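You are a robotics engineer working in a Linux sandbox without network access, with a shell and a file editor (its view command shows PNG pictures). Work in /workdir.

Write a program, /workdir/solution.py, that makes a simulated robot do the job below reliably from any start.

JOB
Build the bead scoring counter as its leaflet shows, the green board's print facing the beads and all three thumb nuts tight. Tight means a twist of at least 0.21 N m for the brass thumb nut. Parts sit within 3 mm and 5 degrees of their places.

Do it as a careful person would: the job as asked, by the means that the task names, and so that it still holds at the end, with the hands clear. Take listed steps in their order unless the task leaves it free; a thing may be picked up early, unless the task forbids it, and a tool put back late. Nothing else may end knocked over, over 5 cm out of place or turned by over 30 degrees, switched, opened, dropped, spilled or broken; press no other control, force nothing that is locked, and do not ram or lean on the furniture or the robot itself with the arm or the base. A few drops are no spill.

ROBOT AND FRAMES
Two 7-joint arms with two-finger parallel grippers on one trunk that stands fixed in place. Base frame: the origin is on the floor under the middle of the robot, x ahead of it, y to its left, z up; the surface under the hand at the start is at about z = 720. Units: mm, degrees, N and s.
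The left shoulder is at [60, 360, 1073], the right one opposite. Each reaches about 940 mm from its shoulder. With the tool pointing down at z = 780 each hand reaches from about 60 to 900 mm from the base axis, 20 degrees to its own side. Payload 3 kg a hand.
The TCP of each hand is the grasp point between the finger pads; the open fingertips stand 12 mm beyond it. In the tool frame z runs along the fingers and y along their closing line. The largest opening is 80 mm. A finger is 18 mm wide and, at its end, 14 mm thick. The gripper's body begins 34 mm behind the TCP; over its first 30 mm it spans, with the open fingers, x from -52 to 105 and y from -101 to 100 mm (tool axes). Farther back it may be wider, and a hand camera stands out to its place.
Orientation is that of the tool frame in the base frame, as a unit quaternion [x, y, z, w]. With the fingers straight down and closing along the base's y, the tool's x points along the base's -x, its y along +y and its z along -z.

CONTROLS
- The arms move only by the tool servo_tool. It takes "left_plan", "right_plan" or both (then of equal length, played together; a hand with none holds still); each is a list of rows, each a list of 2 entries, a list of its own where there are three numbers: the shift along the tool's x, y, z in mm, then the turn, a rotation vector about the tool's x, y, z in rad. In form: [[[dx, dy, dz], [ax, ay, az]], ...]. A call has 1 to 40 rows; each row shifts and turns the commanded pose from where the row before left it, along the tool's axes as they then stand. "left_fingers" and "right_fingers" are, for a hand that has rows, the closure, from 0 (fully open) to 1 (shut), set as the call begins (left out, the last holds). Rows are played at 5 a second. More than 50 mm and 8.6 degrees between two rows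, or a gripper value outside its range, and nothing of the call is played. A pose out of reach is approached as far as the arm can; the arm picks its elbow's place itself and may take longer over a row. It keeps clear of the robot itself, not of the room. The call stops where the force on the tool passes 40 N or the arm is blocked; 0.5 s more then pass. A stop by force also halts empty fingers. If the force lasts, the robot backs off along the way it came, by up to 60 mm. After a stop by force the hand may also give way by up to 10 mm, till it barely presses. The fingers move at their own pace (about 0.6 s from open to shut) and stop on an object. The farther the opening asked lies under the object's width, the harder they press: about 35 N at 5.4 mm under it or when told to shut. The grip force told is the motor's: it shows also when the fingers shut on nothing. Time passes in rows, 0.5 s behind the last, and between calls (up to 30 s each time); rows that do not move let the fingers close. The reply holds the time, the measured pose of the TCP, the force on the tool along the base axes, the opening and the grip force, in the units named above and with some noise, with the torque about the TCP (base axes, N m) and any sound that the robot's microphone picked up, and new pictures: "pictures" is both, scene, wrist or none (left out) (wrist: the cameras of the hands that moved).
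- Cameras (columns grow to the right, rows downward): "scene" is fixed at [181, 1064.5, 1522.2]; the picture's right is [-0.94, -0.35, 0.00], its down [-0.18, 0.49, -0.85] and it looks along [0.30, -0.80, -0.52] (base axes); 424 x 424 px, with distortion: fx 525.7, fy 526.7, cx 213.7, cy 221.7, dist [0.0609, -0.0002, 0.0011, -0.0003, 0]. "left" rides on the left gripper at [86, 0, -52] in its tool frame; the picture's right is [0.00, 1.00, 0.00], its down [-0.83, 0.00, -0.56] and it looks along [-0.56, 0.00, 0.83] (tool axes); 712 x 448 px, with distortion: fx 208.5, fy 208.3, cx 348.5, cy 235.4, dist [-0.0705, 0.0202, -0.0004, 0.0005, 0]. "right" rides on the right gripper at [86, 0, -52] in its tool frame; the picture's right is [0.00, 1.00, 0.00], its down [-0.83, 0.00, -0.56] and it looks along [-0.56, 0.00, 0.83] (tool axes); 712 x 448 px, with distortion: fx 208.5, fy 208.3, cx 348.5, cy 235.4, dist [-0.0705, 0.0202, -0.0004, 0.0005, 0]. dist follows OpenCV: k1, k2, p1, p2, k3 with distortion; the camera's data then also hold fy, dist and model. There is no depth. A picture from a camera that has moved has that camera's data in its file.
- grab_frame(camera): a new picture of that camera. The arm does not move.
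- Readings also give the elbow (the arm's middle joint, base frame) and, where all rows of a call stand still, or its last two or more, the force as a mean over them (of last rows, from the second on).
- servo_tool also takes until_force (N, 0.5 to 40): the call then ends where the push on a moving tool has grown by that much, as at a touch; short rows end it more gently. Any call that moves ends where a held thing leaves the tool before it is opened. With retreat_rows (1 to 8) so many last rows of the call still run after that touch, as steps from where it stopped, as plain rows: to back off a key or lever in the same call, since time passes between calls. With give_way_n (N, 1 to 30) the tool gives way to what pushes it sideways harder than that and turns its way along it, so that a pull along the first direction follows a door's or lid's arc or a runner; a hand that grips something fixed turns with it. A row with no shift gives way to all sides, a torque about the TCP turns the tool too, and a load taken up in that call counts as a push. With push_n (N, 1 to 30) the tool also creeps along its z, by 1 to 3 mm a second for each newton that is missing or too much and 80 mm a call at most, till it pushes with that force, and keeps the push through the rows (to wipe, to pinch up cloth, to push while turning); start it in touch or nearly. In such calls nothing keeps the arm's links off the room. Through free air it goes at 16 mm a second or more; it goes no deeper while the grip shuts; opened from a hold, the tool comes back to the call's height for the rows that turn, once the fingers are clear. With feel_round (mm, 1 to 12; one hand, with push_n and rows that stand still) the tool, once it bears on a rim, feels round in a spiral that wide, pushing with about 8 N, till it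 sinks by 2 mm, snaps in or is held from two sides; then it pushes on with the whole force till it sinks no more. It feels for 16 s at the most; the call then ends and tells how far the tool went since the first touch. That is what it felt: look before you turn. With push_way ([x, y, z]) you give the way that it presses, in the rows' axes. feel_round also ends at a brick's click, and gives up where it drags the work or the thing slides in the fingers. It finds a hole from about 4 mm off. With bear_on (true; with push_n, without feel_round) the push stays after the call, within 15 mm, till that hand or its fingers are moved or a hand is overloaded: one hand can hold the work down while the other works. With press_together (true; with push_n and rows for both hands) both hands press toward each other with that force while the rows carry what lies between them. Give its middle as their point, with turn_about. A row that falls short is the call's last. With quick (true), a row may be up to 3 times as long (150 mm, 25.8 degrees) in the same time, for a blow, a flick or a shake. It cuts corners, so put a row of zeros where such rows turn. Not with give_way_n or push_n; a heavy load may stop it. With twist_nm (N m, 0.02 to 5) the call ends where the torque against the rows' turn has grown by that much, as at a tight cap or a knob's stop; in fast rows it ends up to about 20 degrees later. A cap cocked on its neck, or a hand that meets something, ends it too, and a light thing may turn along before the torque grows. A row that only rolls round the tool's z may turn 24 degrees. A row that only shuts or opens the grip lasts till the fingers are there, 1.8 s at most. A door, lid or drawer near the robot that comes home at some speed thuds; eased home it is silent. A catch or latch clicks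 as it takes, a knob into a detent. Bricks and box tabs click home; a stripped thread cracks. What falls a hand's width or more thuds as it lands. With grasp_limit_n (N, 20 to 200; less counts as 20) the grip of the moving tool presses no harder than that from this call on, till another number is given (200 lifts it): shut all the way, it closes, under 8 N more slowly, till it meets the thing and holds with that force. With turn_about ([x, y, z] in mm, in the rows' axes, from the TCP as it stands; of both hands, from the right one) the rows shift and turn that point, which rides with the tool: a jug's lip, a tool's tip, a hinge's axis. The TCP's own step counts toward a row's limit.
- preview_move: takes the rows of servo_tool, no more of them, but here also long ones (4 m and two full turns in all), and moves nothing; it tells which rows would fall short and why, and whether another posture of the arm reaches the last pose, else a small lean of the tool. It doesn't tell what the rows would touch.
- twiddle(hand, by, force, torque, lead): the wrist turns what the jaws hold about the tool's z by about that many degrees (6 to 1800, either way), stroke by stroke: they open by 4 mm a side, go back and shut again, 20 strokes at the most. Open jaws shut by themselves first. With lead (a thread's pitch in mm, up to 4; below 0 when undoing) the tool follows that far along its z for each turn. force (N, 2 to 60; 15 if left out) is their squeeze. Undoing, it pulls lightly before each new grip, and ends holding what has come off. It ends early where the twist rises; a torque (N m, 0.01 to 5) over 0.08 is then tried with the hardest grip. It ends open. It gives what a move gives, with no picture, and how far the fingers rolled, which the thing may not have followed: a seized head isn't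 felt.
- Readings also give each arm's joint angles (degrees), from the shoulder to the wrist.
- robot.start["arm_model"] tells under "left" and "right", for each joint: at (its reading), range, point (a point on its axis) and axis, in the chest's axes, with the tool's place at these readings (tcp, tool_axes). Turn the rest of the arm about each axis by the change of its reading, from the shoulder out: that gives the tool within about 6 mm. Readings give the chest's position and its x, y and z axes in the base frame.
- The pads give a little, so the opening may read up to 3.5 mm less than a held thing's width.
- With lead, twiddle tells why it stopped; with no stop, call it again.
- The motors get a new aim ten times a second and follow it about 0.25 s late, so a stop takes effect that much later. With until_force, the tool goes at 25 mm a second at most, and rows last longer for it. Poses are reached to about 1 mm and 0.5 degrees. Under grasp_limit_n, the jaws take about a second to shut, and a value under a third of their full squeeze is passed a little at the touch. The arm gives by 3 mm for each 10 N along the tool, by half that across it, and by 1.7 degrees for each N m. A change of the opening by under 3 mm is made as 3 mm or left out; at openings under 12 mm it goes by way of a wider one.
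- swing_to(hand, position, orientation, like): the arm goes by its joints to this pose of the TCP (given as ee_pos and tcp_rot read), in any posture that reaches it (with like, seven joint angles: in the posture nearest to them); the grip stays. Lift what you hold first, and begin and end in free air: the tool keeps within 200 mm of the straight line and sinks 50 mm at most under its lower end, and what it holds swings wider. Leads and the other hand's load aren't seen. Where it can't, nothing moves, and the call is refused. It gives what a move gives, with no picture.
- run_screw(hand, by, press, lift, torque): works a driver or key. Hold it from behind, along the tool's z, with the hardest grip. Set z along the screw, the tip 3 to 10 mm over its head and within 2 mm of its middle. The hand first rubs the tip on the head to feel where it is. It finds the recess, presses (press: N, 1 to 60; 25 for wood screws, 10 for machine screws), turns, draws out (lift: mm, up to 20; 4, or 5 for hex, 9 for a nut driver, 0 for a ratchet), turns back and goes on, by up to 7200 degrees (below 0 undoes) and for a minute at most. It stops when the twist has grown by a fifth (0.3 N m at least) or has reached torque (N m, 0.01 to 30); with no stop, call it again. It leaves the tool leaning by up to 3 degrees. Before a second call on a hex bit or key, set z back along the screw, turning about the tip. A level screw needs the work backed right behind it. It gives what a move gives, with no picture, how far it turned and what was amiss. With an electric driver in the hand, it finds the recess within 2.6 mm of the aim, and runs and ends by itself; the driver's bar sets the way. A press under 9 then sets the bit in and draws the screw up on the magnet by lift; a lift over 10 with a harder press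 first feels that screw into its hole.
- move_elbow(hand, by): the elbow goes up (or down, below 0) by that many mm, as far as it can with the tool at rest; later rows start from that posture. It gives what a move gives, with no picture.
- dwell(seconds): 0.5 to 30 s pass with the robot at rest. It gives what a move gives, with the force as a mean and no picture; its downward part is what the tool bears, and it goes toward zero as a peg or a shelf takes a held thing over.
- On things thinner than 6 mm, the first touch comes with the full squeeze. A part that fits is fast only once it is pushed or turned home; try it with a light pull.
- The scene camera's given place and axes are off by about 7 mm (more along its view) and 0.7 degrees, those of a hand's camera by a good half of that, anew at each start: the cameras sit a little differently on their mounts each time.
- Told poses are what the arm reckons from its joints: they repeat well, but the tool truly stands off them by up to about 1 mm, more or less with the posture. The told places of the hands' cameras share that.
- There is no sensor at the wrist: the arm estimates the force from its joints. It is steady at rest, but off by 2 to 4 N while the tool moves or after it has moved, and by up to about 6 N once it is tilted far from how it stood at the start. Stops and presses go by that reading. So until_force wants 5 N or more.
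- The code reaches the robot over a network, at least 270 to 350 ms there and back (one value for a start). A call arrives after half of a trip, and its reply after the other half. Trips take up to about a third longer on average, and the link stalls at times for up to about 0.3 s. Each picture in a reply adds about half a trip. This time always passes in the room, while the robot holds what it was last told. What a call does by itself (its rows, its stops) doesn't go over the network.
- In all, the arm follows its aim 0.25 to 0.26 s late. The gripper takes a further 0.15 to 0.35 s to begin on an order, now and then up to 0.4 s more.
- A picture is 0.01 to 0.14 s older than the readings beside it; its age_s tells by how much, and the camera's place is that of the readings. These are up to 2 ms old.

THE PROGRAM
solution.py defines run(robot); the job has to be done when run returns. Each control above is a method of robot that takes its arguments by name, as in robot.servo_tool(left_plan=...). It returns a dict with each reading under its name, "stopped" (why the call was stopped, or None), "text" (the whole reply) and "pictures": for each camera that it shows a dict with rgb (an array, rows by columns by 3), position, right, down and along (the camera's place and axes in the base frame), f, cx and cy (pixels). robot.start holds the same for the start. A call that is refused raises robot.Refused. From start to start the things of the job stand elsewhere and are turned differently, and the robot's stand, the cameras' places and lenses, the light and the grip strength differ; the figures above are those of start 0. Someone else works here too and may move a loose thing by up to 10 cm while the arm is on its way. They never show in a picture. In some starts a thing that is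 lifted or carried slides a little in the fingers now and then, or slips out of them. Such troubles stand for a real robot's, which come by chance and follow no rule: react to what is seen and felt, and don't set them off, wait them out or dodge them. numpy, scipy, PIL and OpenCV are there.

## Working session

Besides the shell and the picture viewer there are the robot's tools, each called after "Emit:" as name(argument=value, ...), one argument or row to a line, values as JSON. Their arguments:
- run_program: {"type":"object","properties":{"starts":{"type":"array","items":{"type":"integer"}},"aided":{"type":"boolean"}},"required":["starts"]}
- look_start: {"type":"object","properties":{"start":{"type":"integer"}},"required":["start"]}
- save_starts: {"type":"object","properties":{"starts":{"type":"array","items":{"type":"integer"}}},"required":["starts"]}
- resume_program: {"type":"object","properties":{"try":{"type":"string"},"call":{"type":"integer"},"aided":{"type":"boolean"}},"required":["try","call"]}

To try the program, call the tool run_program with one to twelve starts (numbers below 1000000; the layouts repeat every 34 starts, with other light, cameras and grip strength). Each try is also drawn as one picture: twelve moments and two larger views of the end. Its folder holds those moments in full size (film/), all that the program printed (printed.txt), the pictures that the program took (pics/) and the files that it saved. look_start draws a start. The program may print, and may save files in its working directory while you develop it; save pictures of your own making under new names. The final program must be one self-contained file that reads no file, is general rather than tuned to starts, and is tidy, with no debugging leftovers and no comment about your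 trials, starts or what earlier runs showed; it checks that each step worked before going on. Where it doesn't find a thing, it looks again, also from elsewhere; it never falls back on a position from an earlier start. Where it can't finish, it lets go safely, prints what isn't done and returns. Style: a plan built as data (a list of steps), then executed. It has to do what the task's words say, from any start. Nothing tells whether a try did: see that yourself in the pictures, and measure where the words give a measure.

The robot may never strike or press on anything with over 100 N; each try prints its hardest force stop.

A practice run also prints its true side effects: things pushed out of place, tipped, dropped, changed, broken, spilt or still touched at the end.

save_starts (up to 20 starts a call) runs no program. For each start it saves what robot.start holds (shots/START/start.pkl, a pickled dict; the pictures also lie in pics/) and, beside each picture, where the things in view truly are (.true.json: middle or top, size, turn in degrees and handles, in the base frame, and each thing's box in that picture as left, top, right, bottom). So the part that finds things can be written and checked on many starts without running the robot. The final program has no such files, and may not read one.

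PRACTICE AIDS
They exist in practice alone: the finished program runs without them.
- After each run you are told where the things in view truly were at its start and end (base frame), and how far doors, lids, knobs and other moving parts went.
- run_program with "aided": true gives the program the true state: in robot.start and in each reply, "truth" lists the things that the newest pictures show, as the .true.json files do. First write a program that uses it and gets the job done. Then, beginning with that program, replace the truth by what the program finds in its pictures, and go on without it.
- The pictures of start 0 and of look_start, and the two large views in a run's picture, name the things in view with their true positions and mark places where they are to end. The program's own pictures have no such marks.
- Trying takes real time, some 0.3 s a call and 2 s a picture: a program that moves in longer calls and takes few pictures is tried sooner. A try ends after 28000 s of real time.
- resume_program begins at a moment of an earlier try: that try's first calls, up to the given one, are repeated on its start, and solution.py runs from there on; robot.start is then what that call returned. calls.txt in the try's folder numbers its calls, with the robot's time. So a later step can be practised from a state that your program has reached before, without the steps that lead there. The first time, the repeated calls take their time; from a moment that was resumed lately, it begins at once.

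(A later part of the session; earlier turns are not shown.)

View /workdir/v/a.png

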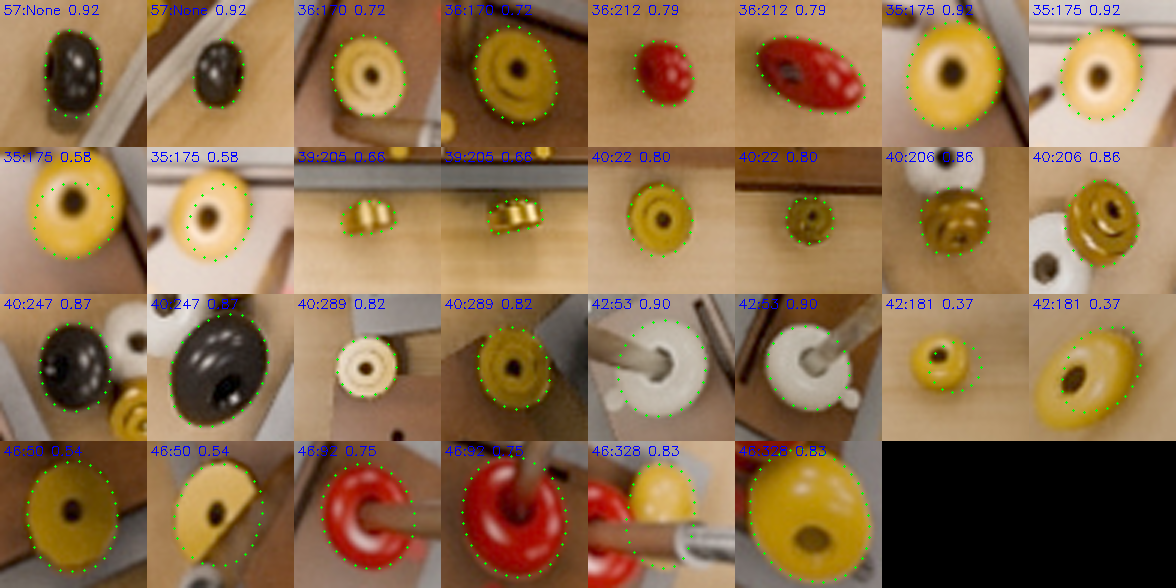

